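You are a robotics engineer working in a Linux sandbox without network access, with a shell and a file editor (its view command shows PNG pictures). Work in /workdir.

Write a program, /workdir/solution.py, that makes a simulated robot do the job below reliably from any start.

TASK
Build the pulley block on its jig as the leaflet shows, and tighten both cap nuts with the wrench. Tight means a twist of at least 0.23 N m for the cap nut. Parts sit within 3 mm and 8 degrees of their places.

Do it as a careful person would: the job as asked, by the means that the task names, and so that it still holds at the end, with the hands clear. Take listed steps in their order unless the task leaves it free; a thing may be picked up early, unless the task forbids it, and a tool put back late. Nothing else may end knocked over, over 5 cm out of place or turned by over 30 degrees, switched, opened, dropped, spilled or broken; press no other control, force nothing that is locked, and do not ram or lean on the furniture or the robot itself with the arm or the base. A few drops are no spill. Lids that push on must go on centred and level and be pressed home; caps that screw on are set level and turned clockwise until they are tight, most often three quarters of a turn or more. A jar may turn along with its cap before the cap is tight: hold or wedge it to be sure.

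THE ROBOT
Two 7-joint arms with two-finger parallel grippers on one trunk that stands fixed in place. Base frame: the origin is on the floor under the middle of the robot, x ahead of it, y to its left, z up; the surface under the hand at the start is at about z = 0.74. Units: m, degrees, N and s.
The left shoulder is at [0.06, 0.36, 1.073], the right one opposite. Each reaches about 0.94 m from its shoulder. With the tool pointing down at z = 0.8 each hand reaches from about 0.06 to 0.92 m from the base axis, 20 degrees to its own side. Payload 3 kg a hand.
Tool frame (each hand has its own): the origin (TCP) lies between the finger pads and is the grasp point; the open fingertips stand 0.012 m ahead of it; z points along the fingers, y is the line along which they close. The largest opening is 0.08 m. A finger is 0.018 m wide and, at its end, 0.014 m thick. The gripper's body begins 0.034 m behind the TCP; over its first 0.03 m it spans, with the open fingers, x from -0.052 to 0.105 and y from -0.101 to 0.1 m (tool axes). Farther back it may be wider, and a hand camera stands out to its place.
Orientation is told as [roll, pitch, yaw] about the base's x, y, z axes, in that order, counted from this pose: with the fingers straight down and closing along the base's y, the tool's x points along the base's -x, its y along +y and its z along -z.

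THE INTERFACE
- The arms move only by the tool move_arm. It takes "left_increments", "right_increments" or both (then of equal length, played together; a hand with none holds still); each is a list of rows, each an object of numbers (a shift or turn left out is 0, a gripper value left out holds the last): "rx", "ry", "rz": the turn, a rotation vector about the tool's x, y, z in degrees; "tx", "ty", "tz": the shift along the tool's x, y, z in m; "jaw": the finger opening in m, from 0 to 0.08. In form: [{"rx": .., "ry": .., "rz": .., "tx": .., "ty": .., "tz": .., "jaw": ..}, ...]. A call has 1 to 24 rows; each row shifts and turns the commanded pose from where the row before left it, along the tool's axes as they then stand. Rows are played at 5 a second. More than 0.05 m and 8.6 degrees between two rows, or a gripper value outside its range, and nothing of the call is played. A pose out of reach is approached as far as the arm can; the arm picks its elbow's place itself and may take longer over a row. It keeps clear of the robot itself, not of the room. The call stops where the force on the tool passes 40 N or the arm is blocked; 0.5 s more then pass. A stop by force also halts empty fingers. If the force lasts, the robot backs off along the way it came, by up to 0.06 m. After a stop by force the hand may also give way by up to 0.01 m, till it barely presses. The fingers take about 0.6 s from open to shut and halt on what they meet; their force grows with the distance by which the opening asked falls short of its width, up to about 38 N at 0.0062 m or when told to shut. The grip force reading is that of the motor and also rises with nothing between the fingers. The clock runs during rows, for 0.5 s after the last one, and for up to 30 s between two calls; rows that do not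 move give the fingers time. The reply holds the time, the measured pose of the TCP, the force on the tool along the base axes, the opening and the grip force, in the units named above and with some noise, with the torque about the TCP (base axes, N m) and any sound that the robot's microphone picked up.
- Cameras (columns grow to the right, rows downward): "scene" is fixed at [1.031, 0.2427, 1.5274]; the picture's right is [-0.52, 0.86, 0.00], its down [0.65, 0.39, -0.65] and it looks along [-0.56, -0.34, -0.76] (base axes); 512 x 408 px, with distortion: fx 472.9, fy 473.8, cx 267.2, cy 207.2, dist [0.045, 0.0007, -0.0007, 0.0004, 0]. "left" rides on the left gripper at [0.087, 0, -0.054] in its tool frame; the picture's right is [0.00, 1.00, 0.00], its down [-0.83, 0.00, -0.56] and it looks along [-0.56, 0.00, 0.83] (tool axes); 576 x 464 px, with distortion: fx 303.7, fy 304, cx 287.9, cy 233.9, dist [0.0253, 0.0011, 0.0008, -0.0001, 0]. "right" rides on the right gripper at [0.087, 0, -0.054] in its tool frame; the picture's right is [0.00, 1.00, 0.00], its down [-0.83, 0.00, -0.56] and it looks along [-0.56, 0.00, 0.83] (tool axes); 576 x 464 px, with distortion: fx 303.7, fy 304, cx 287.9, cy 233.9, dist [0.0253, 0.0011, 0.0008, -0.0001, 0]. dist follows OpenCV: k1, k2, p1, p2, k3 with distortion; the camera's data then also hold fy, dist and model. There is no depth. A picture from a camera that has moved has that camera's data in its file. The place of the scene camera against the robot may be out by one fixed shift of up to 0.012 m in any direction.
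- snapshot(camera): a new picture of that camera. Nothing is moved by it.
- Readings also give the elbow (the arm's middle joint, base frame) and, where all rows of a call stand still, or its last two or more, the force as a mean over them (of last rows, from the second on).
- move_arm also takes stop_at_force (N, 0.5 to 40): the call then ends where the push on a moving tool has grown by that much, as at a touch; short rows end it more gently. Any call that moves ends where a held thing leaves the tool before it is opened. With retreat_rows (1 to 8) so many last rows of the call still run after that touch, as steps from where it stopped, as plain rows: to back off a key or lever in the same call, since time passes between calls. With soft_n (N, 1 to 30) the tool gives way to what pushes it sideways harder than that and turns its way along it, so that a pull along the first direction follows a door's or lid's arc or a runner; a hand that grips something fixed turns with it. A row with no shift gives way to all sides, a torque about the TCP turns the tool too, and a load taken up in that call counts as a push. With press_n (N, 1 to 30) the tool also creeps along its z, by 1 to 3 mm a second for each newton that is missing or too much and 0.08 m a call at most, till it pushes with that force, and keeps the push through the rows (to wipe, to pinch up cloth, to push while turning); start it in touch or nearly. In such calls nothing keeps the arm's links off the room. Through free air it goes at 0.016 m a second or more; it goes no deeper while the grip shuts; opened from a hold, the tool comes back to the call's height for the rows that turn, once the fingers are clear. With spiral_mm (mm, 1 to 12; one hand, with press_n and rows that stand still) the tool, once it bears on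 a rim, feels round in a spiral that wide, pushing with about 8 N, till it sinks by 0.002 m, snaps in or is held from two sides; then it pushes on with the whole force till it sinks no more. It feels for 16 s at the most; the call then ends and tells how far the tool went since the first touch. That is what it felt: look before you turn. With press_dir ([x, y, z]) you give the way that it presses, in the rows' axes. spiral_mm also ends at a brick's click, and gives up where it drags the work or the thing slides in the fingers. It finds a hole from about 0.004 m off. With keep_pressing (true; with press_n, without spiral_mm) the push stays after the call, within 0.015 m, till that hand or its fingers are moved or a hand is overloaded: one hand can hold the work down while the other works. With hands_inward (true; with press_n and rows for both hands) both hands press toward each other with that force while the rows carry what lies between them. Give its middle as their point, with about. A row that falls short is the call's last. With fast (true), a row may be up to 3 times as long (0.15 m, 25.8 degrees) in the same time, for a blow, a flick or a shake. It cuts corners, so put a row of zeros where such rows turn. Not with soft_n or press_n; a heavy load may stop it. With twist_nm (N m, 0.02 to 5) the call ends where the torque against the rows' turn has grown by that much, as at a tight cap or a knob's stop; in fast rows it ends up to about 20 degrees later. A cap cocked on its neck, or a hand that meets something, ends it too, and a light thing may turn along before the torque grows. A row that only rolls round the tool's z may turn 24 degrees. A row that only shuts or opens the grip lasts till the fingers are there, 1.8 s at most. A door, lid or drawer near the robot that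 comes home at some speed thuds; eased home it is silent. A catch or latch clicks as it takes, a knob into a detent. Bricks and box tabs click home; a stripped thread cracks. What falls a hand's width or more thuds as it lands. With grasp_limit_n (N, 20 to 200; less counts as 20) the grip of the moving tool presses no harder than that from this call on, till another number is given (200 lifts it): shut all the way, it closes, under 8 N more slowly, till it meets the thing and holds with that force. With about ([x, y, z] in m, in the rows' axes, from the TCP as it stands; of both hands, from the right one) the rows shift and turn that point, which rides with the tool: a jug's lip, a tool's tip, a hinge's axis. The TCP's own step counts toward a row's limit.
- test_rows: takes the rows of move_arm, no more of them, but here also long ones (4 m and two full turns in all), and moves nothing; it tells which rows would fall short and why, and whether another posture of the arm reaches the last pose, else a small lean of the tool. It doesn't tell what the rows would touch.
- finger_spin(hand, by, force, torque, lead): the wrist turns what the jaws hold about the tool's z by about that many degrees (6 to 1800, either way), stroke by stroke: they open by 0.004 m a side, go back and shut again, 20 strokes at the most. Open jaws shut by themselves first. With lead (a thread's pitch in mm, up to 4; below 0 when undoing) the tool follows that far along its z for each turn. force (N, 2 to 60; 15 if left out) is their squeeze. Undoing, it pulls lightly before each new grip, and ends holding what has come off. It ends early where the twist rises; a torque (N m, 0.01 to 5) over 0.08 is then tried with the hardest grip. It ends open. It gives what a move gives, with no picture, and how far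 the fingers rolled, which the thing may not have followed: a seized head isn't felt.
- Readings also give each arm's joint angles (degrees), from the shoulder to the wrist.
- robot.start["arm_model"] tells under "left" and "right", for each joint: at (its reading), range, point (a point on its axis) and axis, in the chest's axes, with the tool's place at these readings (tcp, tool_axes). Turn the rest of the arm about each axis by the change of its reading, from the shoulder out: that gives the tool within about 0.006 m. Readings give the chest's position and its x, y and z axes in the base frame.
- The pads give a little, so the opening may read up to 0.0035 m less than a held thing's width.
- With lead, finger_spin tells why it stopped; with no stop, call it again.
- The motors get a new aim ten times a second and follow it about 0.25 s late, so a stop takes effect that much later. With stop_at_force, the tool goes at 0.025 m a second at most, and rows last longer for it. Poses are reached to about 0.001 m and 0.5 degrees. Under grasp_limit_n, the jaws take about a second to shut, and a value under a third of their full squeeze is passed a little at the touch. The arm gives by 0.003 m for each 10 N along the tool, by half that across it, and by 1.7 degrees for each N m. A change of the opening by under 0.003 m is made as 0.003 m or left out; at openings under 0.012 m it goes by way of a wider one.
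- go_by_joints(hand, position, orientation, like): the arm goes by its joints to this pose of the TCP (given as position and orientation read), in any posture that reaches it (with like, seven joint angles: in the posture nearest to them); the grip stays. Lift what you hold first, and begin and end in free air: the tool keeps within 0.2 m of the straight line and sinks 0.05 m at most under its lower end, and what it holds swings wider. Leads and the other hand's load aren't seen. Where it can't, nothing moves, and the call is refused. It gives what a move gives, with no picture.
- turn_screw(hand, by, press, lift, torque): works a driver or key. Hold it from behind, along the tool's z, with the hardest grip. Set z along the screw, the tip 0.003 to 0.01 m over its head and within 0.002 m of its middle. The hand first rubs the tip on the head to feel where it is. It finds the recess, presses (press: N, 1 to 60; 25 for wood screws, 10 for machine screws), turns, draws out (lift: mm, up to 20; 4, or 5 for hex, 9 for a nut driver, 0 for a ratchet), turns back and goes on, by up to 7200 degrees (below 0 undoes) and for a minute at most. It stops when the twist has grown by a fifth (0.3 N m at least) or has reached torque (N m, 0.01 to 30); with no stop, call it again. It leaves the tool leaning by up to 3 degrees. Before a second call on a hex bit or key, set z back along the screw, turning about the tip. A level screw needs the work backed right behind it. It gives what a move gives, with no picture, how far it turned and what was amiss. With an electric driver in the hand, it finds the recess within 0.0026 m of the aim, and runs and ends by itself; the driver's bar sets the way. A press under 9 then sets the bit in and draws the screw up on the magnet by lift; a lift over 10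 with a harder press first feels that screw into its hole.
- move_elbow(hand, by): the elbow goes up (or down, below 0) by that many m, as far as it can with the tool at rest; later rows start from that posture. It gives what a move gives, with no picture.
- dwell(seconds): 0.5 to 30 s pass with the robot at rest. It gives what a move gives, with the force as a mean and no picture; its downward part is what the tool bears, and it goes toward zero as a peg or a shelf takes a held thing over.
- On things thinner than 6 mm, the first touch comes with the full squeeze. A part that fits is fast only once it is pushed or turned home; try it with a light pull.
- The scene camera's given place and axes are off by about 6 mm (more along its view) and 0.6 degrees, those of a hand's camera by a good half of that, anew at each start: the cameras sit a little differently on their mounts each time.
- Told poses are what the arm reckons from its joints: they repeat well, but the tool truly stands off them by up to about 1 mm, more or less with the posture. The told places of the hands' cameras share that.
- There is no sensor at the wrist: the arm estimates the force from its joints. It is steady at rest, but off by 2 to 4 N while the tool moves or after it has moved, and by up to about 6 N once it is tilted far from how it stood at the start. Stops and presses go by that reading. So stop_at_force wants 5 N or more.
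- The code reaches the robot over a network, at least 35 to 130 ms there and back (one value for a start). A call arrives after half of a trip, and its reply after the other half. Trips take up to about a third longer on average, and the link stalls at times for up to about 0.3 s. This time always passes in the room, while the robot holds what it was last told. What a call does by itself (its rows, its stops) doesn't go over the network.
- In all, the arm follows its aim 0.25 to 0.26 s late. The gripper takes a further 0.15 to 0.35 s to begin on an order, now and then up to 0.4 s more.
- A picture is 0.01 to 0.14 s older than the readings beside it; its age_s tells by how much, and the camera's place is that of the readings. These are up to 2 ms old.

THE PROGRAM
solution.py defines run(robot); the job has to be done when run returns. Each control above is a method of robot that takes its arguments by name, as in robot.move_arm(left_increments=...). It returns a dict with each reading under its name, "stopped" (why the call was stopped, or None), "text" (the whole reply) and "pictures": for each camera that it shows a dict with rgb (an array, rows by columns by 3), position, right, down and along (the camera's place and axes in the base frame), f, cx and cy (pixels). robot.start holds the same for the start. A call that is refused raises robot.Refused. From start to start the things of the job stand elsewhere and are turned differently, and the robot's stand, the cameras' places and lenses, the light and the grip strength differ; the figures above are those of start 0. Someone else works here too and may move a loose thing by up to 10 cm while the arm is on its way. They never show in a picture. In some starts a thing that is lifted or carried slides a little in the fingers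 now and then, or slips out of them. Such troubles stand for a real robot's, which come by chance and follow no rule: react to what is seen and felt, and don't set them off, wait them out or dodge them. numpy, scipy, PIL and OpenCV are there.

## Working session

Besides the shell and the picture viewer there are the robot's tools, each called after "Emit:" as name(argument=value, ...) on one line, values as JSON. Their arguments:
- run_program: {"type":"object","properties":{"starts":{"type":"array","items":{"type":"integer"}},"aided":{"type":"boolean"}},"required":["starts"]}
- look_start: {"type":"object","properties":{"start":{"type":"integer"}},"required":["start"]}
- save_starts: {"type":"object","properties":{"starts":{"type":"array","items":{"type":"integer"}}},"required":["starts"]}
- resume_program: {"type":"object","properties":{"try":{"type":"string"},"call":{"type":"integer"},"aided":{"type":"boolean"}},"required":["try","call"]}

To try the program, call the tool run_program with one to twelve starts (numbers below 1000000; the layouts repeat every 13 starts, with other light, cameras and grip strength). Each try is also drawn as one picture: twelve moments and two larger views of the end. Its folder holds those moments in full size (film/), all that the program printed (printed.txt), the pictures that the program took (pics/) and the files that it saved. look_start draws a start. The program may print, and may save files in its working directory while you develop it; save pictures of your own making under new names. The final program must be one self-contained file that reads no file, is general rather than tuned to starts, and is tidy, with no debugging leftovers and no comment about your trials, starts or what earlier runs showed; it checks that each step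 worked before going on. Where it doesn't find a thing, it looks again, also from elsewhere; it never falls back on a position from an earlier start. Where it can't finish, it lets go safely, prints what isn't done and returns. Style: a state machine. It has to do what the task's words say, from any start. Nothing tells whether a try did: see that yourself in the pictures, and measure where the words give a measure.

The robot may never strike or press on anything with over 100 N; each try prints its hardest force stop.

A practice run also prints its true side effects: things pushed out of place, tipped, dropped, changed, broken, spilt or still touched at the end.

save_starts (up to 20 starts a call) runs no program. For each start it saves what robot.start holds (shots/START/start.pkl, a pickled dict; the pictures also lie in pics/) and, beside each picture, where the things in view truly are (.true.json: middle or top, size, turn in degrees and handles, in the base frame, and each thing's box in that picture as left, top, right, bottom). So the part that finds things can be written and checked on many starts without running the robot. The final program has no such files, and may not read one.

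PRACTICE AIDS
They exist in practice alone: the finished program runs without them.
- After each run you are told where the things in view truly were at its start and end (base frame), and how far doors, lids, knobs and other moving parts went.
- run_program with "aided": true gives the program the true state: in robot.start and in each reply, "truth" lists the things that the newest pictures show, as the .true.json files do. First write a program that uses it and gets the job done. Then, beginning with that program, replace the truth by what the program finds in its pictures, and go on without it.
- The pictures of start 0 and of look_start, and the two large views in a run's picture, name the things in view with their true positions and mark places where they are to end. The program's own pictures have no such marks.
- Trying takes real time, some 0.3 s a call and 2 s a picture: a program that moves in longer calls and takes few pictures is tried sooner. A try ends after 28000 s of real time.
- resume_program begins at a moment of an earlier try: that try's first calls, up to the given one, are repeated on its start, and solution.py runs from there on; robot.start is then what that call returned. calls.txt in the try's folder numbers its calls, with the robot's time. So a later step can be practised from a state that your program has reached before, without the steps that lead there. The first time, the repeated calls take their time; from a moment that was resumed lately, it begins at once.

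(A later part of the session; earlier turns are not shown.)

Emit:
run_program(starts=[2022,2023,2024,2025,2026,2027])

```text
start 2022: the program ran to its end; ended at 1969 s after 697 calls; force stops 0; side effects: none; picture: runs/056_start2022/film.png
truly, at the start (base frame, m): long axle sleeve middle [0.864, -0.035, 0.758], turned -52.0 degrees; nylon sheave middle [0.806, 0.106, 0.748], turned -110.0 degrees; short collar middle [0.686, -0.136, 0.746], turned 122.0 degrees; nylon sheave middle [0.605, 0.116, 0.748], turned 10.0 degrees; short collar middle [0.62, 0.052, 0.746], turned 162.0 degrees; divider disc middle [0.52, 0.121, 0.747], turned 175.0 degrees; cheek plate middle [0.34, 0.085, 0.752], turned 180.0 degrees; lifting hook middle [0.449, -0.004, 0.747], turned -179.0 degrees; cap nut middle [0.546, -0.027, 0.748], turned 118.0 degrees; cap nut middle [0.263, 0.146, 0.748], turned -155.0 degrees; leaflet middle [0.491, -0.289, 0.873], turned -175.0 degrees; wrench middle [0.385, -0.14, 0.755], turned -180.0 degrees; ignition lead boot middle [0.565, -0.513, 0.747], turned 180.0 degrees; ignition lead boot middle [0.625, -0.513, 0.747], turned 180.0 degrees
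truly, at the end (base frame, m): nylon sheave middle [0.676, -0.08, 0.792], turned 71.0 degrees; nylon sheave middle [0.676, -0.08, 0.772], turned -170.0 degrees; short collar middle [0.604, -0.08, 0.77], turned -19.0 degrees; divider disc middle [0.676, -0.08, 0.782], turned 86.0 degrees; cheek plate middle [0.64, -0.08, 0.803], turned -1.0 degrees; lifting hook middle [0.566, -0.078, 0.782], turned -179.0 degrees; cap nut middle [0.676, -0.08, 0.815], turned -161.0 degrees; cap nut middle [0.604, -0.08, 0.815], turned 13.0 degrees
the hook on its stud: stopped in row 4 (left hand): the held thing left the tool; the commanded pose is now the measured one
a cap nut over the hook: stopped in row 4 (left hand): the held thing left the tool; the commanded pose is now the measured one
tightening the nut over the hook: stopped in row 5 (left hand): the held thing left the tool; the commanded pose is now the measured one
The pulley block is built and both nuts are tight.

start 2023: the program ran to its end; ended at 1872 s after 659 calls; force stops 0; side effects: none; picture: runs/056_start2023/film.png
truly, at the start (base frame, m): long axle sleeve middle [0.695, -0.076, 0.758], turned -53.0 degrees; nylon sheave middle [0.871, -0.13, 0.748], turned -174.0 degrees; short collar middle [0.559, -0.054, 0.746], turned 104.0 degrees; nylon sheave middle [0.708, -0.004, 0.748], turned -96.0 degrees; short collar middle [0.797, -0.033, 0.746], turned -149.0 degrees; divider disc middle [0.399, -0.078, 0.741], turned -178.0 degrees; cheek plate middle [0.34, 0.035, 0.752], turned 180.0 degrees; lifting hook middle [0.486, -0.086, 0.747], turned 91.0 degrees; cap nut middle [0.622, -0.064, 0.748], turned 51.0 degrees; cap nut middle [0.781, 0.034, 0.748], turned -81.0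 degrees; leaflet middle [0.512, -0.333, 0.873], turned 178.0 degrees; wrench middle [0.385, -0.19, 0.755], turned -180.0 degrees
truly, at the end (base frame, m): nylon sheave middle [0.676, -0.131, 0.792], turned -23.0 degrees; short collar middle [0.604, -0.13, 0.77], turned -78.0 degrees; nylon sheave middle [0.676, -0.13, 0.772], turned -111.0 degrees; divider disc middle [0.676, -0.13, 0.782], turned 168.0 degrees; cheek plate middle [0.641, -0.13, 0.803], turned 0.0 degrees; lifting hook middle [0.566, -0.128, 0.782], turned -178.0 degrees; cap nut middle [0.676, -0.13, 0.815], turned -66.0 degrees; cap nut middle [0.604, -0.13, 0.815], turned -70.0 degrees; leaflet middle [0.512, -0.333, 0.873], turned 178.0 degrees
a cap nut over the hook: stopped in row 21 (left hand): the held thing left the tool; the commanded pose is now the measured one
The pulley block is built and both nuts are tight.

start 2024: the program ran to its end; ended at 1775 s after 607 calls; force stops 0; side effects: none; picture: runs/056_start2024/film.png
truly, at the start (base frame, m): long axle sleeve middle [0.747, -0.154, 0.758], turned -1.0 degrees; nylon sheave middle [0.712, -0.036, 0.748], turned -111.0 degrees; short collar middle [0.81, 0.04, 0.746], turned -110.0 degrees; nylon sheave middle [0.817, -0.092, 0.748], turned 71.0 degrees; short collar middle [0.726, 0.081, 0.746], turned 134.0 degrees; divider disc middle [0.506, 0.07, 0.748], turned -178.0 degrees; cheek plate middle [0.339, -0.054, 0.742], turned -171.0 degrees; lifting hook middle [0.49, -0.088, 0.747], turned -22.0 degrees; cap nut middle [0.32, -0.128, 0.748], turned 150.0 degrees; cap nut middle [0.602, 0.028, 0.748], turned 12.0 degrees; leaflet middle [0.584, -0.365, 0.873], turned -178.0 degrees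; wrench middle [0.385, -0.19, 0.755], turned -180.0 degrees; red dripper middle [0.92, -0.03, 0.754], turned 180.0 degrees
truly, at the end (base frame, m): nylon sheave middle [0.676, -0.13, 0.772], turned 69.0 degrees; nylon sheave middle [0.676, -0.131, 0.792], turned -166.0 degrees; short collar middle [0.604, -0.13, 0.77], turned -45.0 degrees; cheek plate middle [0.64, -0.13, 0.803], turned 0.0 degrees; lifting hook middle [0.566, -0.128, 0.782], turned -180.0 degrees; cap nut middle [0.604, -0.13, 0.815], turned -102.0 degrees; cap nut middle [0.676, -0.13, 0.815], turned -116.0 degrees
the disc on the sleeve: stopped in row 5 (right hand): the held thing left the tool; the commanded pose is now the measured one
the second sheave on the sleeve: stopped in row 18 (right hand): the held thing left the tool; the commanded pose is now the measured one
The pulley block is built and both nuts are tight.

start 2025: the program ran to its end; ended at 1838 s after 657 calls; force stops 0; side effects: none; picture: runs/056_start2025/film.png
truly, at the start (base frame, m): long axle sleeve middle [0.747, 0.075, 0.758], turned 33.0 degrees; nylon sheave middle [0.747, 0.152, 0.748], turned 14.0 degrees; short collar middle [0.815, 0.098, 0.746], turned 77.0 degrees; nylon sheave middle [0.592, 0.091, 0.748], turned 97.0 degrees; short collar middle [0.678, 0.095, 0.746], turned -84.0 degrees; divider disc middle [0.573, 0.218, 0.749], turned 175.0 degrees; cheek plate middle [0.429, 0.184, 0.752], turned 178.0 degrees; lifting hook middle [0.469, 0.046, 0.747], turned 2.0 degrees; cap nut middle [0.854, 0.217, 0.748], turned 3.0 degrees; cap nut middle [0.899, 0.108, 0.748], turned -85.0 degrees; leaflet middle [0.618, -0.213, 0.873], turned -169.0 degrees; wrench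 middle [0.485, -0.04, 0.755], turned -180.0 degrees
truly, at the end (base frame, m): nylon sheave middle [0.776, 0.02, 0.772], turned 135.0 degrees; nylon sheave middle [0.776, 0.019, 0.792], turned 67.0 degrees; short collar middle [0.704, 0.02, 0.77], turned 174.0 degrees; divider disc middle [0.776, 0.02, 0.782], turned 84.0 degrees; cheek plate middle [0.74, 0.02, 0.803], turned -1.0 degrees; lifting hook middle [0.666, 0.023, 0.782], turned -180.0 degrees; cap nut middle [0.704, 0.02, 0.815], turned 47.0 degrees; cap nut middle [0.776, 0.02, 0.815], turned 3.0 degrees
tightening the nut over the sheaves: row 1 steps farther than a row can; nothing moved
tightening the nut over the sheaves: stopped in row 5 (left hand): the held thing left the tool; the commanded pose is now the measured one
The pulley block is built and both nuts are tight.

start 2026: the program ran to its end; ended at 1494 s after 483 calls; force stops 0; side effects: none; picture: runs/056_start2026/film.png
truly, at the start (base frame, m): long axle sleeve middle [0.64, 0.057, 0.758], turned 15.0 degrees; nylon sheave middle [0.692, -0.006, 0.748], turned -73.0 degrees; short collar middle [0.719, 0.125, 0.746], turned 142.0 degrees; nylon sheave middle [0.601, -0.116, 0.748], turned -148.0 degrees; short collar middle [0.684, -0.219, 0.746], turned 155.0 degrees; divider disc middle [0.612, -0.297, 0.751], turned -91.0 degrees; cheek plate middle [0.615, -0.41, 0.752], turned -90.0 degrees; lifting hook middle [0.718, -0.373, 0.747], turned -12.0 degrees; cap nut middle [0.56, -0.206, 0.748], turned 30.0 degrees; cap nut middle [0.561, -0.481, 0.748], turned 100.0 degrees; blue dripper middle [0.6, 0.22, 0.754], turned -90.0 degrees; red dripper middle [0.68, 0.17, 0.754], turned -90.0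 degrees; blanking cap middle [0.68, 0.29, 0.75], turned -90.0 degrees; yellow dripper middle [0.6, 0.34, 0.754], turned -90.0 degrees; wrench middle [0.84, -0.365, 0.755], turned -90.0 degrees; red dripper middle [0.68, 0.4, 0.754], turned -90.0 degrees
truly, at the end (base frame, m): long axle sleeve middle [0.78, -0.074, 0.782], turned -30.0 degrees; nylon sheave middle [0.78, -0.074, 0.772], turned -58.0 degrees; nylon sheave middle [0.78, -0.074, 0.792], turned 121.0 degrees; short collar middle [0.78, -0.146, 0.77], turned 64.0 degrees; divider disc middle [0.78, -0.074, 0.782], turned -165.0 degrees; cheek plate middle [0.78, -0.11, 0.803], turned -90.0 degrees; lifting hook middle [0.777, -0.184, 0.782], turned -91.0 degrees; cap nut middle [0.78, -0.074, 0.815], turned -160.0 degrees; cap nut middle [0.78, -0.146, 0.815], turned -100.0 degrees
The pulley block is built and both nuts are tight.

start 2027: the program ran to its end; ended at 1470 s after 487 calls; force stops 0; side effects: none; picture: runs/056_start2027/film.png
truly, at the start (base frame, m): long axle sleeve middle [0.709, -0.033, 0.758], turned -6.0 degrees; nylon sheave middle [0.742, 0.047, 0.748], turned -168.0 degrees; short collar middle [0.835, 0.005, 0.746], turned 101.0 degrees; nylon sheave middle [0.527, 0.129, 0.748], turned 179.0 degrees; short collar middle [0.672, 0.123, 0.746], turned 87.0 degrees; divider disc middle [0.414, 0.185, 0.751], turned -179.0 degrees; cheek plate middle [0.289, 0.221, 0.749], turned 177.0 degrees; lifting hook middle [0.321, 0.072, 0.747], turned 110.0 degrees; cap nut middle [0.737, 0.182, 0.748], turned 69.0 degrees; cap nut middle [0.533, 0.221, 0.748], turned -102.0 degrees; leaflet middle [0.487, -0.208, 0.873], turned 179.0 degrees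; wrench middle [0.335, -0.04, 0.755], turned -180.0 degrees
truly, at the end (base frame, m): nylon sheave middle [0.626, 0.02, 0.792], turned 12.0 degrees; nylon sheave middle [0.626, 0.02, 0.772], turned -1.0 degrees; divider disc middle [0.626, 0.02, 0.782], turned -149.0 degrees; cheek plate middle [0.59, 0.02, 0.803], turned 179.0 degrees; lifting hook middle [0.516, 0.022, 0.782], turned -179.0 degrees; cap nut middle [0.626, 0.02, 0.815], turned 52.0 degrees; cap nut middle [0.554, 0.02, 0.815], turned 55.0 degrees
The pulley block is built and both nuts are tight.
```

```bash
cd /workdir; grep -v "move_arm$\|snapshot$" runs/056_start2025/calls.txt | tail -12; ls runs/056_start2025/pics/*.png | tail -62 | xargs -n1 basename | tr '\n' ' '; echo; cat dev/mont.py; python3 - <<'EOF'
import cv2,glob,numpy as np
R=sorted(glob.glob('runs/056_start*'))
def mont(files,out,cols=4,size=(500,400)):
    T=[]
    for r,f in files:
        im=cv2.resize(cv2.imread(f),size); cv2.putText(im,r,(5,24),0,0.7,(0,255,255),2); T.append(im)
    while len(T)%cols: T.append(np.zeros_like(T[0]))
    cv2.imwrite(out,np.vstack([np.hstack(T[i:i+cols]) for i in range(0,len(T),cols)]))
mont([(r[-4:],sorted(glob.glob(r+'/film/11_*'))[0]) for r in R],'/tmp/ends.png',3,(640,512))
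F=sorted(glob.glob('runs/056_start2025/pics/*.png'))[-56:]
mont([(f.split('/')[-1][:3],f) for f in F],'/tmp/b.png',8,(250,200))
EOF
```

```text
354 854.1 s finger_spin
355 922.7 s finger_spin
356 948.7 s finger_spin
357 960.8 s finger_spin
358 972.6 s finger_spin
411 1096.5 s move_elbow
429 1187.5 s finger_spin
430 1255.5 s finger_spin
431 1302.1 s finger_spin
432 1314.2 s finger_spin
433 1326.2 s finger_spin
638 1794.2 s move_elbow
496_left.png 498_left.png 500_left.png 505_left.png 507_left.png 511_left.png 513_left.png 526_left.png 529_left.png 531_left.png 533_left.png 535_left.png 538_left.png 543_left.png 545_left.png 552_left.png 555_left.png 557_left.png 559_left.png 562_left.png 572_left.png 574_left.png 576_left.png 579_left.png 587_left.png 590_left.png 594_left.png 598_left.png 604_left.png 606_left.png 608_left.png 610_left.png 614_left.png 616_left.png 631_left.png 634_left.png 639_left.png 641_left.png 643_left.png 645_left.png 648_left.png 650_left.png 652_left.png 655_left.png 661_left.png 663_left.png 665_left.png 667_left.png 669_left.png 671_left.png 673_left.png 679_left.png 681_left.png 685_left.png 688_left.png 690_left.png 692_left.png 694_left.png 698_left.png 710_left.png 712_left.png 714_left.png 
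import sys, glob, cv2, numpy as np
d = glob.glob('/workdir/runs/%s*' % sys.argv[1])[0]
ims = []
for n in sys.argv[2:]:
    f = glob.glob(d + '/pics/%03d_*.png' % int(n))[0]
    im = cv2.resize(cv2.imread(f), (432, 348)); cv2.putText(im, n, (5, 20), 0, 0.7, (0, 0, 255), 2); ims.append(im)
while len(ims) % 4: ims.append(0 * ims[0])
cv2.imwrite('/tmp/b.png', np.vstack([np.hstack(ims[i:i + 4]) for i in range(0, len(ims), 4)]))
```

View /tmp/ends.png

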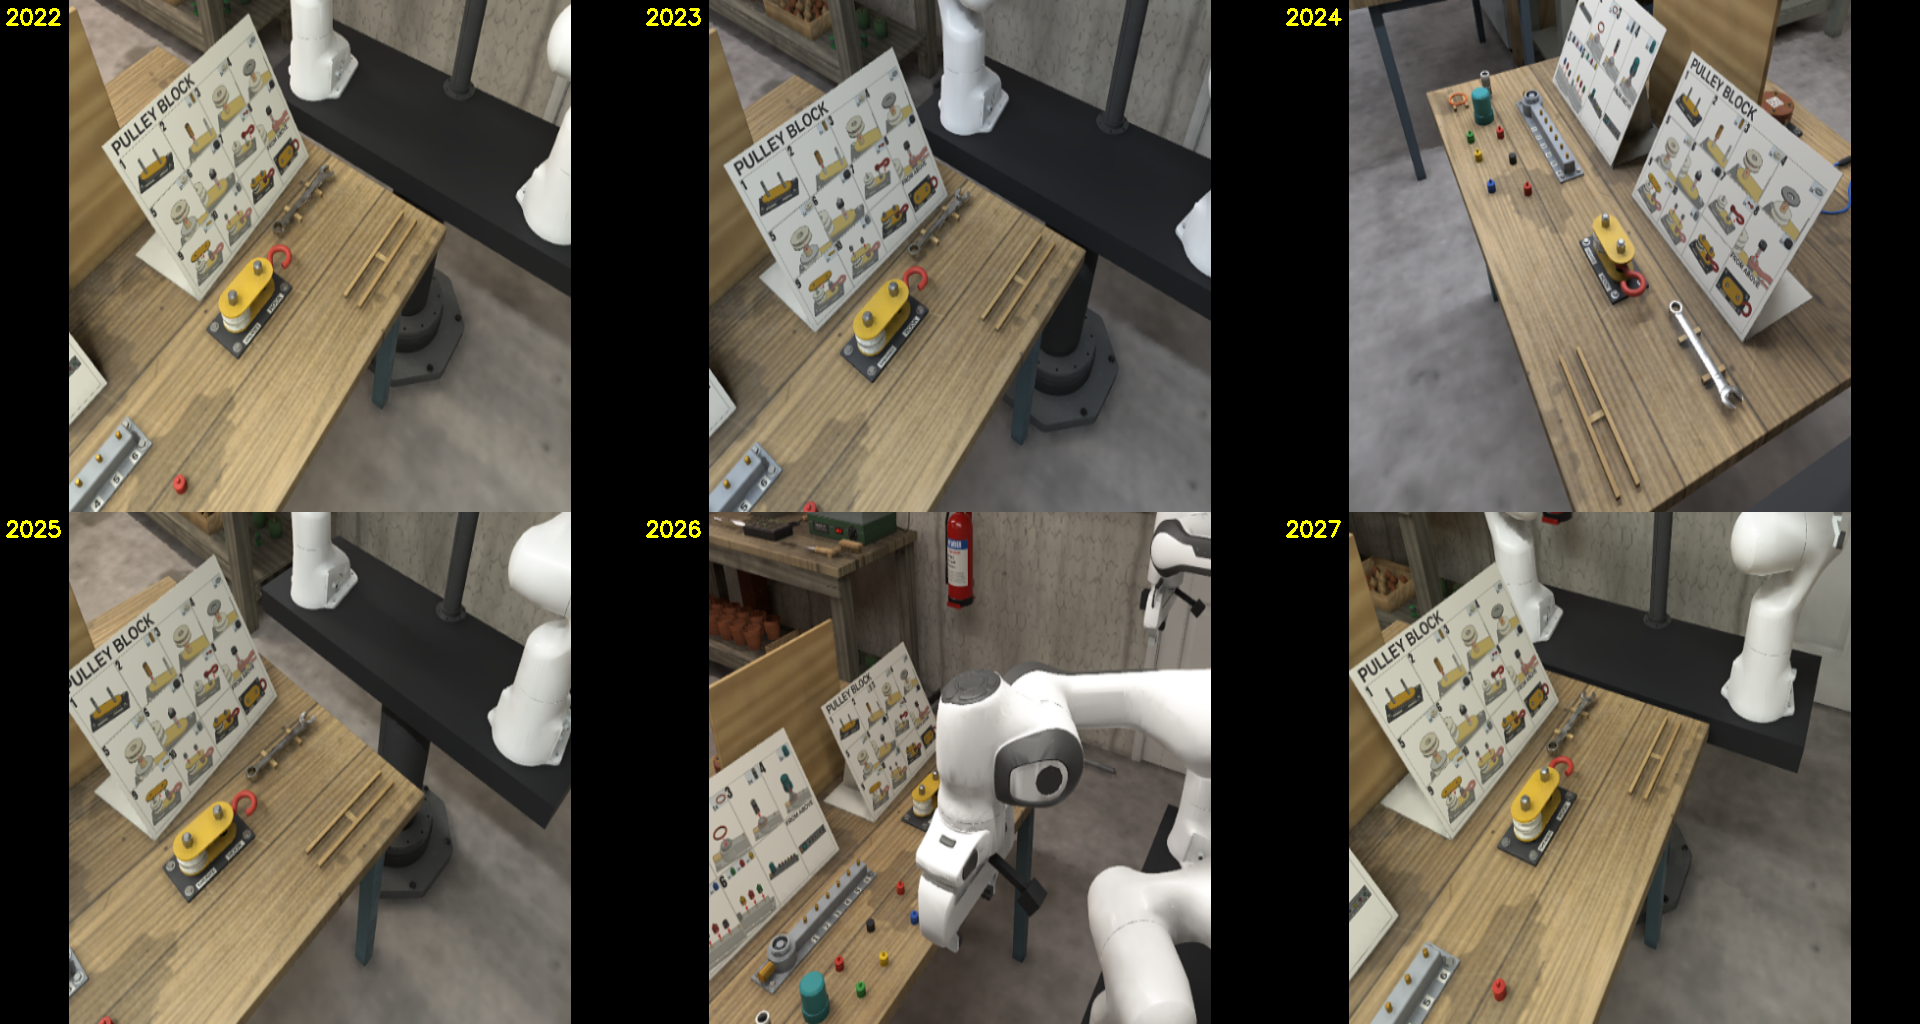

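View /tmp/b.png

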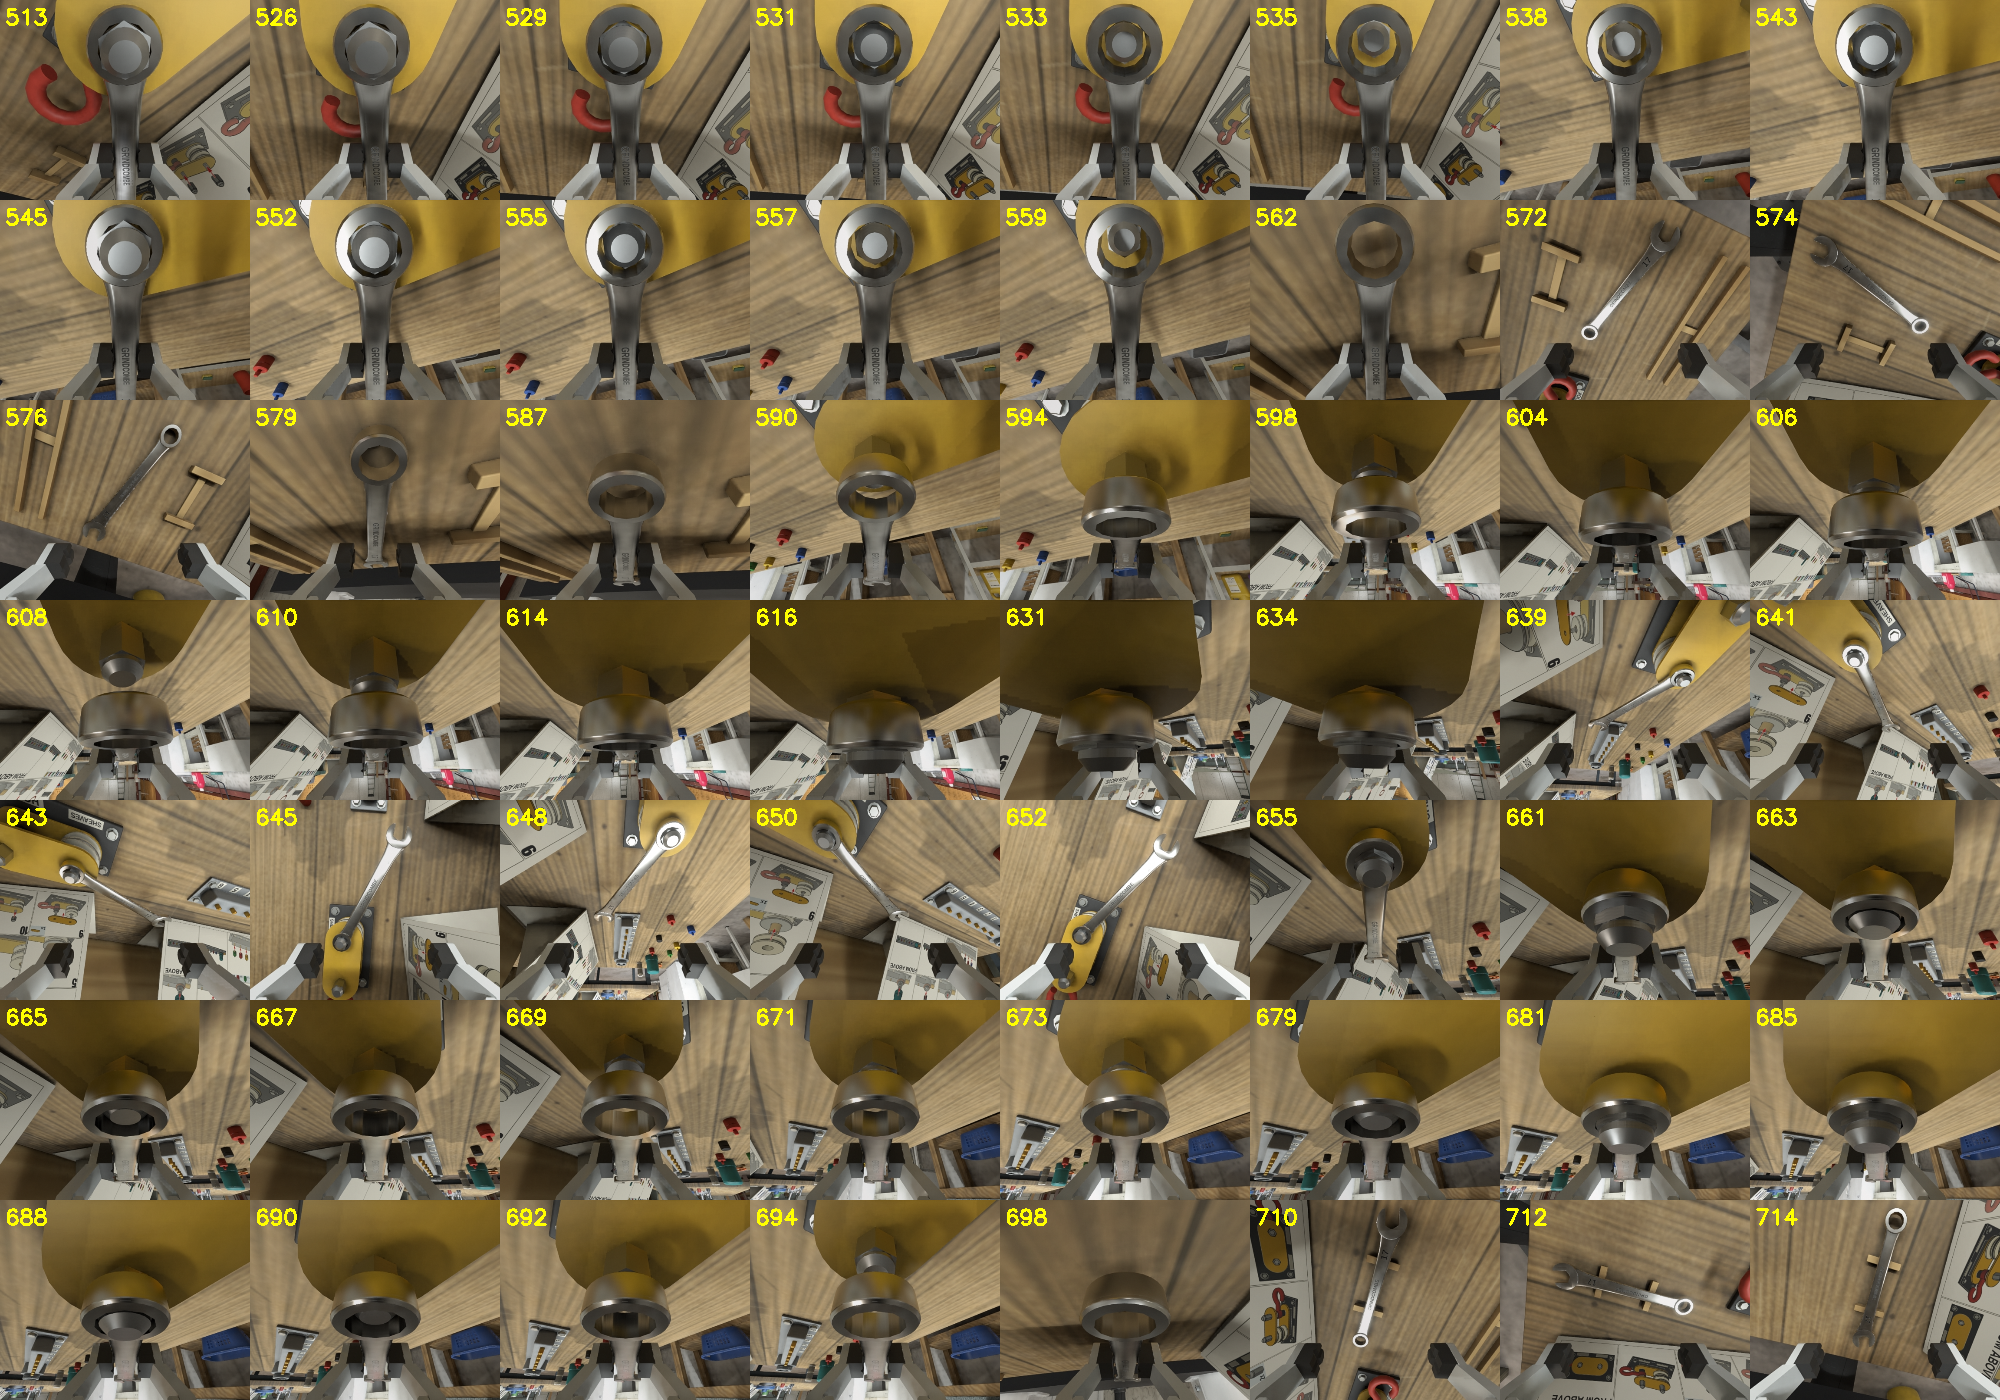

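Emit:
run_program(starts=[2028,2029,2030,2031,2032,2033,2034,2035,2036,2037])

```text
start 2028: the program ran to its end; ended at 1691 s after 524 calls; force stops 0; side effects: none; picture: runs/057_start2028/film.png
truly, at the start (base frame, m): long axle sleeve middle [0.744, -0.045, 0.758], turned -119.0 degrees; nylon sheave middle [0.797, -0.117, 0.748], turned 146.0 degrees; short collar middle [0.448, -0.115, 0.746], turned 88.0 degrees; nylon sheave middle [0.747, 0.024, 0.748], turned -42.0 degrees; short collar middle [0.54, -0.184, 0.746], turned -81.0 degrees; divider disc middle [0.451, 0.032, 0.751], turned -180.0 degrees; cheek plate middle [0.34, 0.035, 0.752], turned 180.0 degrees; lifting hook middle [0.577, 0.025, 0.747], turned 79.0 degrees; cap nut middle [0.505, 0.093, 0.748], turned -44.0 degrees; cap nut middle [0.832, -0.033, 0.748], turned 145.0 degrees; leaflet middle [0.606, -0.341, 0.873], turned 175.0 degrees; wrench middle [0.385, -0.19, 0.755], turned -180.0 degrees
truly, at the end (base frame, m): nylon sheave middle [0.677, -0.13, 0.772], turned -34.0 degrees; nylon sheave middle [0.676, -0.131, 0.792], turned 138.0 degrees; short collar middle [0.604, -0.13, 0.77], turned -173.0 degrees; cheek plate middle [0.64, -0.13, 0.803], turned -1.0 degrees; lifting hook middle [0.566, -0.128, 0.782], turned -178.0 degrees; cap nut middle [0.604, -0.13, 0.815], turned -75.0 degrees; cap nut middle [0.676, -0.13, 0.815], turned -63.0 degrees
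The pulley block is built and both nuts are tight.

start 2029: the program ran to its end; ended at 1747 s after 545 calls; force stops 0; side effects: none; picture: runs/057_start2029/film.png
truly, at the start (base frame, m): long axle sleeve middle [0.875, -0.052, 0.758], turned -159.0 degrees; nylon sheave middle [0.749, 0.01, 0.748], turned -25.0 degrees; short collar middle [0.545, -0.226, 0.746], turned 81.0 degrees; nylon sheave middle [0.627, -0.055, 0.748], turned 160.0 degrees; short collar middle [0.675, -0.233, 0.746], turned -40.0 degrees; divider disc middle [0.502, 0.0, 0.748], turned 175.0 degrees; cheek plate middle [0.34, 0.035, 0.752], turned 180.0 degrees; lifting hook middle [0.414, -0.098, 0.747], turned -162.0 degrees; cap nut middle [0.547, 0.092, 0.748], turned -121.0 degrees; cap nut middle [0.572, 0.044, 0.748], turned -176.0 degrees; leaflet middle [0.506, -0.369, 0.873], turned -177.0 degrees; wrench middle [0.385, -0.19, 0.755], turned -180.0 degrees
truly, at the end (base frame, m): nylon sheave middle [0.676, -0.13, 0.792], turned 156.0 degrees; nylon sheave middle [0.676, -0.13, 0.772], turned -21.0 degrees; short collar middle [0.604, -0.13, 0.77], turned 152.0 degrees; divider disc middle [0.676, -0.13, 0.782], turned 37.0 degrees; cheek plate middle [0.64, -0.13, 0.803], turned -1.0 degrees; lifting hook middle [0.566, -0.128, 0.782], turned -179.0 degrees; cap nut middle [0.604, -0.13, 0.815], turned 20.0 degrees; cap nut middle [0.676, -0.13, 0.815], turned 62.0 degrees; leaflet middle [0.506, -0.369, 0.873], turned -177.0 degrees
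The pulley block is built and both nuts are tight.

start 2030: the program ran to its end; ended at 1914 s after 591 calls; force stops 0; side effects: none; picture: runs/057_start2030/film.png
truly, at the start (base frame, m): long axle sleeve middle [0.884, 0.157, 0.758], turned -106.0 degrees; nylon sheave middle [0.854, -0.052, 0.748], turned 88.0 degrees; short collar middle [0.802, 0.072, 0.746], turned 101.0 degrees; nylon sheave middle [0.697, 0.101, 0.748], turned -105.0 degrees; short collar middle [0.662, 0.18, 0.746], turned -130.0 degrees; divider disc middle [0.477, 0.042, 0.741], turned -172.0 degrees; cheek plate middle [0.34, 0.135, 0.752], turned 180.0 degrees; lifting hook middle [0.293, 0.019, 0.747], turned -105.0 degrees; cap nut middle [0.369, -0.024, 0.748], turned -24.0 degrees; cap nut middle [0.54, 0.17, 0.748], turned -88.0 degrees; leaflet middle [0.507, -0.271, 0.873], turned -174.0 degrees; wrench middle [0.385, -0.09, 0.755], turned -180.0 degrees; red dripper middle [0.92, 0.07, 0.754], turned 180.0 degrees
truly, at the end (base frame, m): nylon sheave middle [0.676, -0.031, 0.792], turned -48.0 degrees; short collar middle [0.604, -0.03, 0.77], turned -81.0 degrees; nylon sheave middle [0.676, -0.03, 0.772], turned 72.0 degrees; divider disc middle [0.676, -0.03, 0.782], turned -126.0 degrees; cheek plate middle [0.64, -0.03, 0.803], turned 0.0 degrees; lifting hook middle [0.566, -0.028, 0.782], turned -178.0 degrees; cap nut middle [0.604, -0.03, 0.815], turned -95.0 degrees; cap nut middle [0.676, -0.03, 0.815], turned 81.0 degrees
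the hook on its stud: stopped in row 11 (right hand): the held thing left the tool; the commanded pose is now the measured one
The pulley block is built and both nuts are tight.

start 2031: the program ran to its end; ended at 1896 s after 582 calls; force stops 0; side effects: none; picture: runs/057_start2031/film.png
truly, at the start (base frame, m): long axle sleeve middle [0.722, 0.214, 0.758], turned 71.0 degrees; nylon sheave middle [0.592, 0.15, 0.748], turned -110.0 degrees; short collar middle [0.586, -0.047, 0.746], turned -149.0 degrees; nylon sheave middle [0.831, 0.2, 0.748], turned 38.0 degrees; short collar middle [0.566, 0.224, 0.746], turned -124.0 degrees; divider disc middle [0.416, 0.146, 0.748], turned 180.0 degrees; cheek plate middle [0.263, 0.148, 0.749], turned -179.0 degrees; lifting hook middle [0.429, 0.053, 0.747], turned 0.0 degrees; cap nut middle [0.753, 0.027, 0.748], turned 13.0 degrees; cap nut middle [0.848, -0.003, 0.748], turned 90.0 degrees; leaflet middle [0.429, -0.204, 0.873], turned -174.0 degrees; red dripper middle [0.87, 0.12, 0.754], turned 180.0 degrees; blue dripper middle [0.92, 0.2, 0.754], turned 180.0 degrees; wrench middle [0.335, -0.04, 0.755], turned -180.0 degrees
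truly, at the end (base frame, m): nylon sheave middle [0.626, 0.019, 0.772], turned 73.0 degrees; short collar middle [0.554, 0.02, 0.77], turned -88.0 degrees; nylon sheave middle [0.626, 0.02, 0.792], turned -141.0 degrees; cheek plate middle [0.59, 0.02, 0.803], turned 180.0 degrees; lifting hook middle [0.516, 0.022, 0.782], turned -179.0 degrees; cap nut middle [0.626, 0.02, 0.815], turned 48.0 degrees; cap nut middle [0.554, 0.02, 0.815], turned 64.0 degrees
The pulley block is built and both nuts are tight.

start 2032: the program did not end by itself; ended at 96 s after 43 calls; force stops 0; side effects: none; picture: runs/057_start2032/film.png
truly, at the start (base frame, m): long axle sleeve middle [0.804, -0.213, 0.758], turned 37.0 degrees; nylon sheave middle [0.693, -0.075, 0.748], turned -41.0 degrees; short collar middle [0.641, -0.191, 0.746], turned -6.0 degrees; nylon sheave middle [0.579, -0.208, 0.748], turned 175.0 degrees; short collar middle [0.626, -0.115, 0.746], turned 174.0 degrees; divider disc middle [0.699, -0.297, 0.741], turned -68.0 degrees; cheek plate middle [0.615, -0.41, 0.752], turned -90.0 degrees; lifting hook middle [0.759, -0.423, 0.747], turned 107.0 degrees; cap nut middle [0.745, 0.162, 0.748], turned -106.0 degrees; cap nut middle [0.64, 0.147, 0.748], turned 94.0 degrees; red dripper middle [0.68, 0.17, 0.754], turned -90.0 degrees; blue dripper middle [0.6, 0.22, 0.754], turned -90.0 degrees; blanking cap middle [0.68, 0.29, 0.75], turned -90.0 degrees; yellow dripper middle [0.6, 0.34, 0.754], turned -90.0 degrees; red dripper middle [0.68, 0.4, 0.754], turned -90.0 degrees; leaflet middle [1.004, 0.36, 0.873], turned -90.0 degrees
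truly, at the end (base frame, m): long axle sleeve middle [0.804, -0.213, 0.758], turned 37.0 degrees; nylon sheave middle [0.693, -0.075, 0.748], turned -41.0 degrees; short collar middle [0.641, -0.191, 0.746], turned -6.0 degrees; nylon sheave middle [0.579, -0.208, 0.748], turned 175.0 degrees; short collar middle [0.626, -0.115, 0.746], turned 174.0 degrees; divider disc middle [0.699, -0.297, 0.741], turned -68.0 degrees; cheek plate middle [0.615, -0.41, 0.752], turned -90.0 degrees; lifting hook middle [0.759, -0.423, 0.747], turned 107.0 degrees; cap nut middle [0.745, 0.162, 0.748], turned -106.0 degrees; cap nut middle [0.64, 0.147, 0.748], turned 94.0 degrees; wrench middle [0.84, -0.365, 0.755], turned -90.0 degrees

start 2033: the program ran to its end; ended at 1728 s after 555 calls; force stops 0; side effects: none; picture: runs/057_start2033/film.png
truly, at the start (base frame, m): long axle sleeve middle [0.416, -0.078, 0.758], turned 81.0 degrees; nylon sheave middle [0.768, -0.139, 0.748], turned -72.0 degrees; short collar middle [0.835, -0.1, 0.746], turned 176.0 degrees; nylon sheave middle [0.75, 0.05, 0.748], turned -40.0 degrees; short collar middle [0.542, -0.169, 0.746], turned -31.0 degrees; divider disc middle [0.554, -0.023, 0.741], turned -162.0 degrees; cheek plate middle [0.331, 0.073, 0.748], turned -179.0 degrees; lifting hook middle [0.328, -0.08, 0.747], turned -93.0 degrees; cap nut middle [0.67, -0.009, 0.748], turned 112.0 degrees; cap nut middle [0.617, 0.027, 0.748], turned 14.0 degrees; leaflet middle [0.501, -0.372, 0.873], turned -175.0 degrees; wrench middle [0.385, -0.19, 0.755], turned -180.0 degrees; ignition lead boot middle [0.625, -0.563, 0.747], turned 180.0 degrees
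truly, at the end (base frame, m): long axle sleeve middle [0.676, -0.13, 0.782], turned -100.0 degrees; nylon sheave middle [0.676, -0.13, 0.772], turned -162.0 degrees; nylon sheave middle [0.676, -0.13, 0.792], turned 80.0 degrees; short collar middle [0.604, -0.13, 0.77], turned 96.0 degrees; divider disc middle [0.676, -0.13, 0.782], turned 63.0 degrees; cheek plate middle [0.64, -0.13, 0.803], turned 0.0 degrees; lifting hook middle [0.566, -0.128, 0.782], turned -179.0 degrees; cap nut middle [0.676, -0.13, 0.815], turned -116.0 degrees; cap nut middle [0.604, -0.13, 0.815], turned 86.0 degrees; leaflet middle [0.501, -0.372, 0.873], turned -175.0 degrees
the first collar on its stud: stopped in row 12 (left hand): the held thing left the tool; the commanded pose is now the measured one
The pulley block is built and both nuts are tight.

start 2034: the program ran to its end; ended at 1852 s after 573 calls; force stops 0; side effects: none; picture: runs/057_start2034/film.png
truly, at the start (base frame, m): long axle sleeve middle [0.729, -0.012, 0.758], turned -113.0 degrees; nylon sheave middle [0.806, 0.12, 0.748], turned 31.0 degrees; short collar middle [0.711, 0.083, 0.746], turned 77.0 degrees; nylon sheave middle [0.529, 0.218, 0.748], turned -79.0 degrees; short collar middle [0.487, -0.035, 0.746], turned -31.0 degrees; divider disc middle [0.446, 0.22, 0.748], turned -175.0 degrees; cheek plate middle [0.289, 0.182, 0.752], turned -178.0 degrees; lifting hook middle [0.288, 0.059, 0.747], turned -28.0 degrees; cap nut middle [0.607, -0.038, 0.748], turned -71.0 degrees; cap nut middle [0.624, 0.136, 0.748], turned -13.0 degrees; wrench middle [0.335, -0.04, 0.755], turned -180.0 degrees; leaflet middle [0.609, -0.183, 0.873], turned -177.0 degrees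; ignition lead boot middle [0.515, -0.413, 0.747], turned 180.0 degrees; ignition lead boot middle [0.575, -0.413, 0.747], turned 180.0 degrees
truly, at the end (base frame, m): nylon sheave middle [0.626, 0.02, 0.792], turned -148.0 degrees; nylon sheave middle [0.626, 0.02, 0.772], turned 101.0 degrees; short collar middle [0.554, 0.02, 0.77], turned -47.0 degrees; divider disc middle [0.626, 0.02, 0.782], turned 95.0 degrees; cheek plate middle [0.59, 0.02, 0.803], turned 1.0 degrees; lifting hook middle [0.516, 0.022, 0.782], turned -179.0 degrees; cap nut middle [0.626, 0.02, 0.815], turned 53.0 degrees; cap nut middle [0.554, 0.02, 0.815], turned 55.0 degrees
The pulley block is built and both nuts are tight.

start 2035: the program ran to its end; ended at 2061 s after 651 calls; force stops 0; side effects: none; picture: runs/057_start2035/film.png
truly, at the start (base frame, m): long axle sleeve middle [0.864, -0.035, 0.758], turned -52.0 degrees; nylon sheave middle [0.806, 0.106, 0.748], turned -110.0 degrees; short collar middle [0.686, -0.136, 0.746], turned 122.0 degrees; nylon sheave middle [0.605, 0.116, 0.748], turned 10.0 degrees; short collar middle [0.62, 0.052, 0.746], turned 162.0 degrees; divider disc middle [0.52, 0.121, 0.747], turned 175.0 degrees; cheek plate middle [0.34, 0.085, 0.752], turned 180.0 degrees; lifting hook middle [0.449, -0.004, 0.747], turned -179.0 degrees; cap nut middle [0.546, -0.027, 0.748], turned 118.0 degrees; cap nut middle [0.263, 0.146, 0.748], turned -155.0 degrees; leaflet middle [0.491, -0.289, 0.873], turned -175.0 degrees; wrench middle [0.385, -0.14, 0.755], turned -180.0 degrees
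truly, at the end (base frame, m): nylon sheave middle [0.676, -0.08, 0.792], turned 71.0 degrees; nylon sheave middle [0.675, -0.081, 0.772], turned -172.0 degrees; short collar middle [0.604, -0.08, 0.77], turned -9.0 degrees; divider disc middle [0.676, -0.081, 0.782], turned 85.0 degrees; cheek plate middle [0.64, -0.08, 0.803], turned -1.0 degrees; lifting hook middle [0.566, -0.077, 0.782], turned 180.0 degrees; cap nut middle [0.676, -0.08, 0.815], turned 34.0 degrees; cap nut middle [0.604, -0.08, 0.815], turned 50.0 degrees
The pulley block is built and both nuts are tight.

start 2036: the program ran to its end; ended at 1755 s after 556 calls; force stops 0; side effects: none; picture: runs/057_start2036/film.png
truly, at the start (base frame, m): long axle sleeve middle [0.695, -0.076, 0.758], turned -53.0 degrees; nylon sheave middle [0.871, -0.13, 0.748], turned -174.0 degrees; short collar middle [0.559, -0.054, 0.746], turned 104.0 degrees; nylon sheave middle [0.708, -0.005, 0.748], turned -96.0 degrees; short collar middle [0.797, -0.033, 0.746], turned -149.0 degrees; divider disc middle [0.399, -0.078, 0.741], turned -178.0 degrees; cheek plate middle [0.34, 0.035, 0.752], turned 180.0 degrees; lifting hook middle [0.486, -0.086, 0.747], turned 91.0 degrees; cap nut middle [0.622, -0.064, 0.748], turned 51.0 degrees; cap nut middle [0.781, 0.034, 0.748], turned -81.0 degrees; leaflet middle [0.512, -0.333, 0.873], turned 178.0 degrees; wrench middle [0.385, -0.19, 0.755], turned -180.0 degrees
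truly, at the end (base frame, m): nylon sheave middle [0.677, -0.13, 0.792], turned 7.0 degrees; short collar middle [0.604, -0.13, 0.77], turned -76.0 degrees; nylon sheave middle [0.676, -0.13, 0.772], turned 84.0 degrees; divider disc middle [0.676, -0.13, 0.782], turned -178.0 degrees; cheek plate middle [0.64, -0.131, 0.803], turned 0.0 degrees; lifting hook middle [0.566, -0.128, 0.782], turned -179.0 degrees; cap nut middle [0.676, -0.13, 0.815], turned -70.0 degrees; cap nut middle [0.604, -0.13, 0.815], turned 85.0 degrees; leaflet middle [0.512, -0.333, 0.873], turned 178.0 degrees
The pulley block is built and both nuts are tight.

start 2037: the program ran to its end; ended at 1790 s after 573 calls; force stops 0; side effects: none; picture: runs/057_start2037/film.png
truly, at the start (base frame, m): long axle sleeve middle [0.747, -0.154, 0.758], turned -1.0 degrees; nylon sheave middle [0.712, -0.036, 0.748], turned -111.0 degrees; short collar middle [0.81, 0.04, 0.746], turned -110.0 degrees; nylon sheave middle [0.817, -0.092, 0.748], turned 71.0 degrees; short collar middle [0.726, 0.081, 0.746], turned 134.0 degrees; divider disc middle [0.506, 0.07, 0.748], turned -178.0 degrees; cheek plate middle [0.339, -0.054, 0.742], turned -171.0 degrees; lifting hook middle [0.49, -0.088, 0.747], turned -22.0 degrees; cap nut middle [0.32, -0.128, 0.748], turned 150.0 degrees; cap nut middle [0.602, 0.028, 0.748], turned 12.0 degrees; leaflet middle [0.584, -0.365, 0.873], turned -178.0 degrees; wrench middle [0.385, -0.19, 0.755], turned -180.0 degrees
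truly, at the end (base frame, m): nylon sheave middle [0.676, -0.13, 0.772], turned 159.0 degrees; nylon sheave middle [0.676, -0.13, 0.792], turned -108.0 degrees; short collar middle [0.604, -0.13, 0.77], turned 43.0 degrees; divider disc middle [0.676, -0.13, 0.782], turned 47.0 degrees; cheek plate middle [0.64, -0.13, 0.803], turned 0.0 degrees; lifting hook middle [0.566, -0.127, 0.782], turned 179.0 degrees; cap nut middle [0.604, -0.13, 0.815], turned 62.0 degrees; cap nut middle [0.676, -0.13, 0.815], turned 64.0 degrees
The pulley block is built and both nuts are tight.
```

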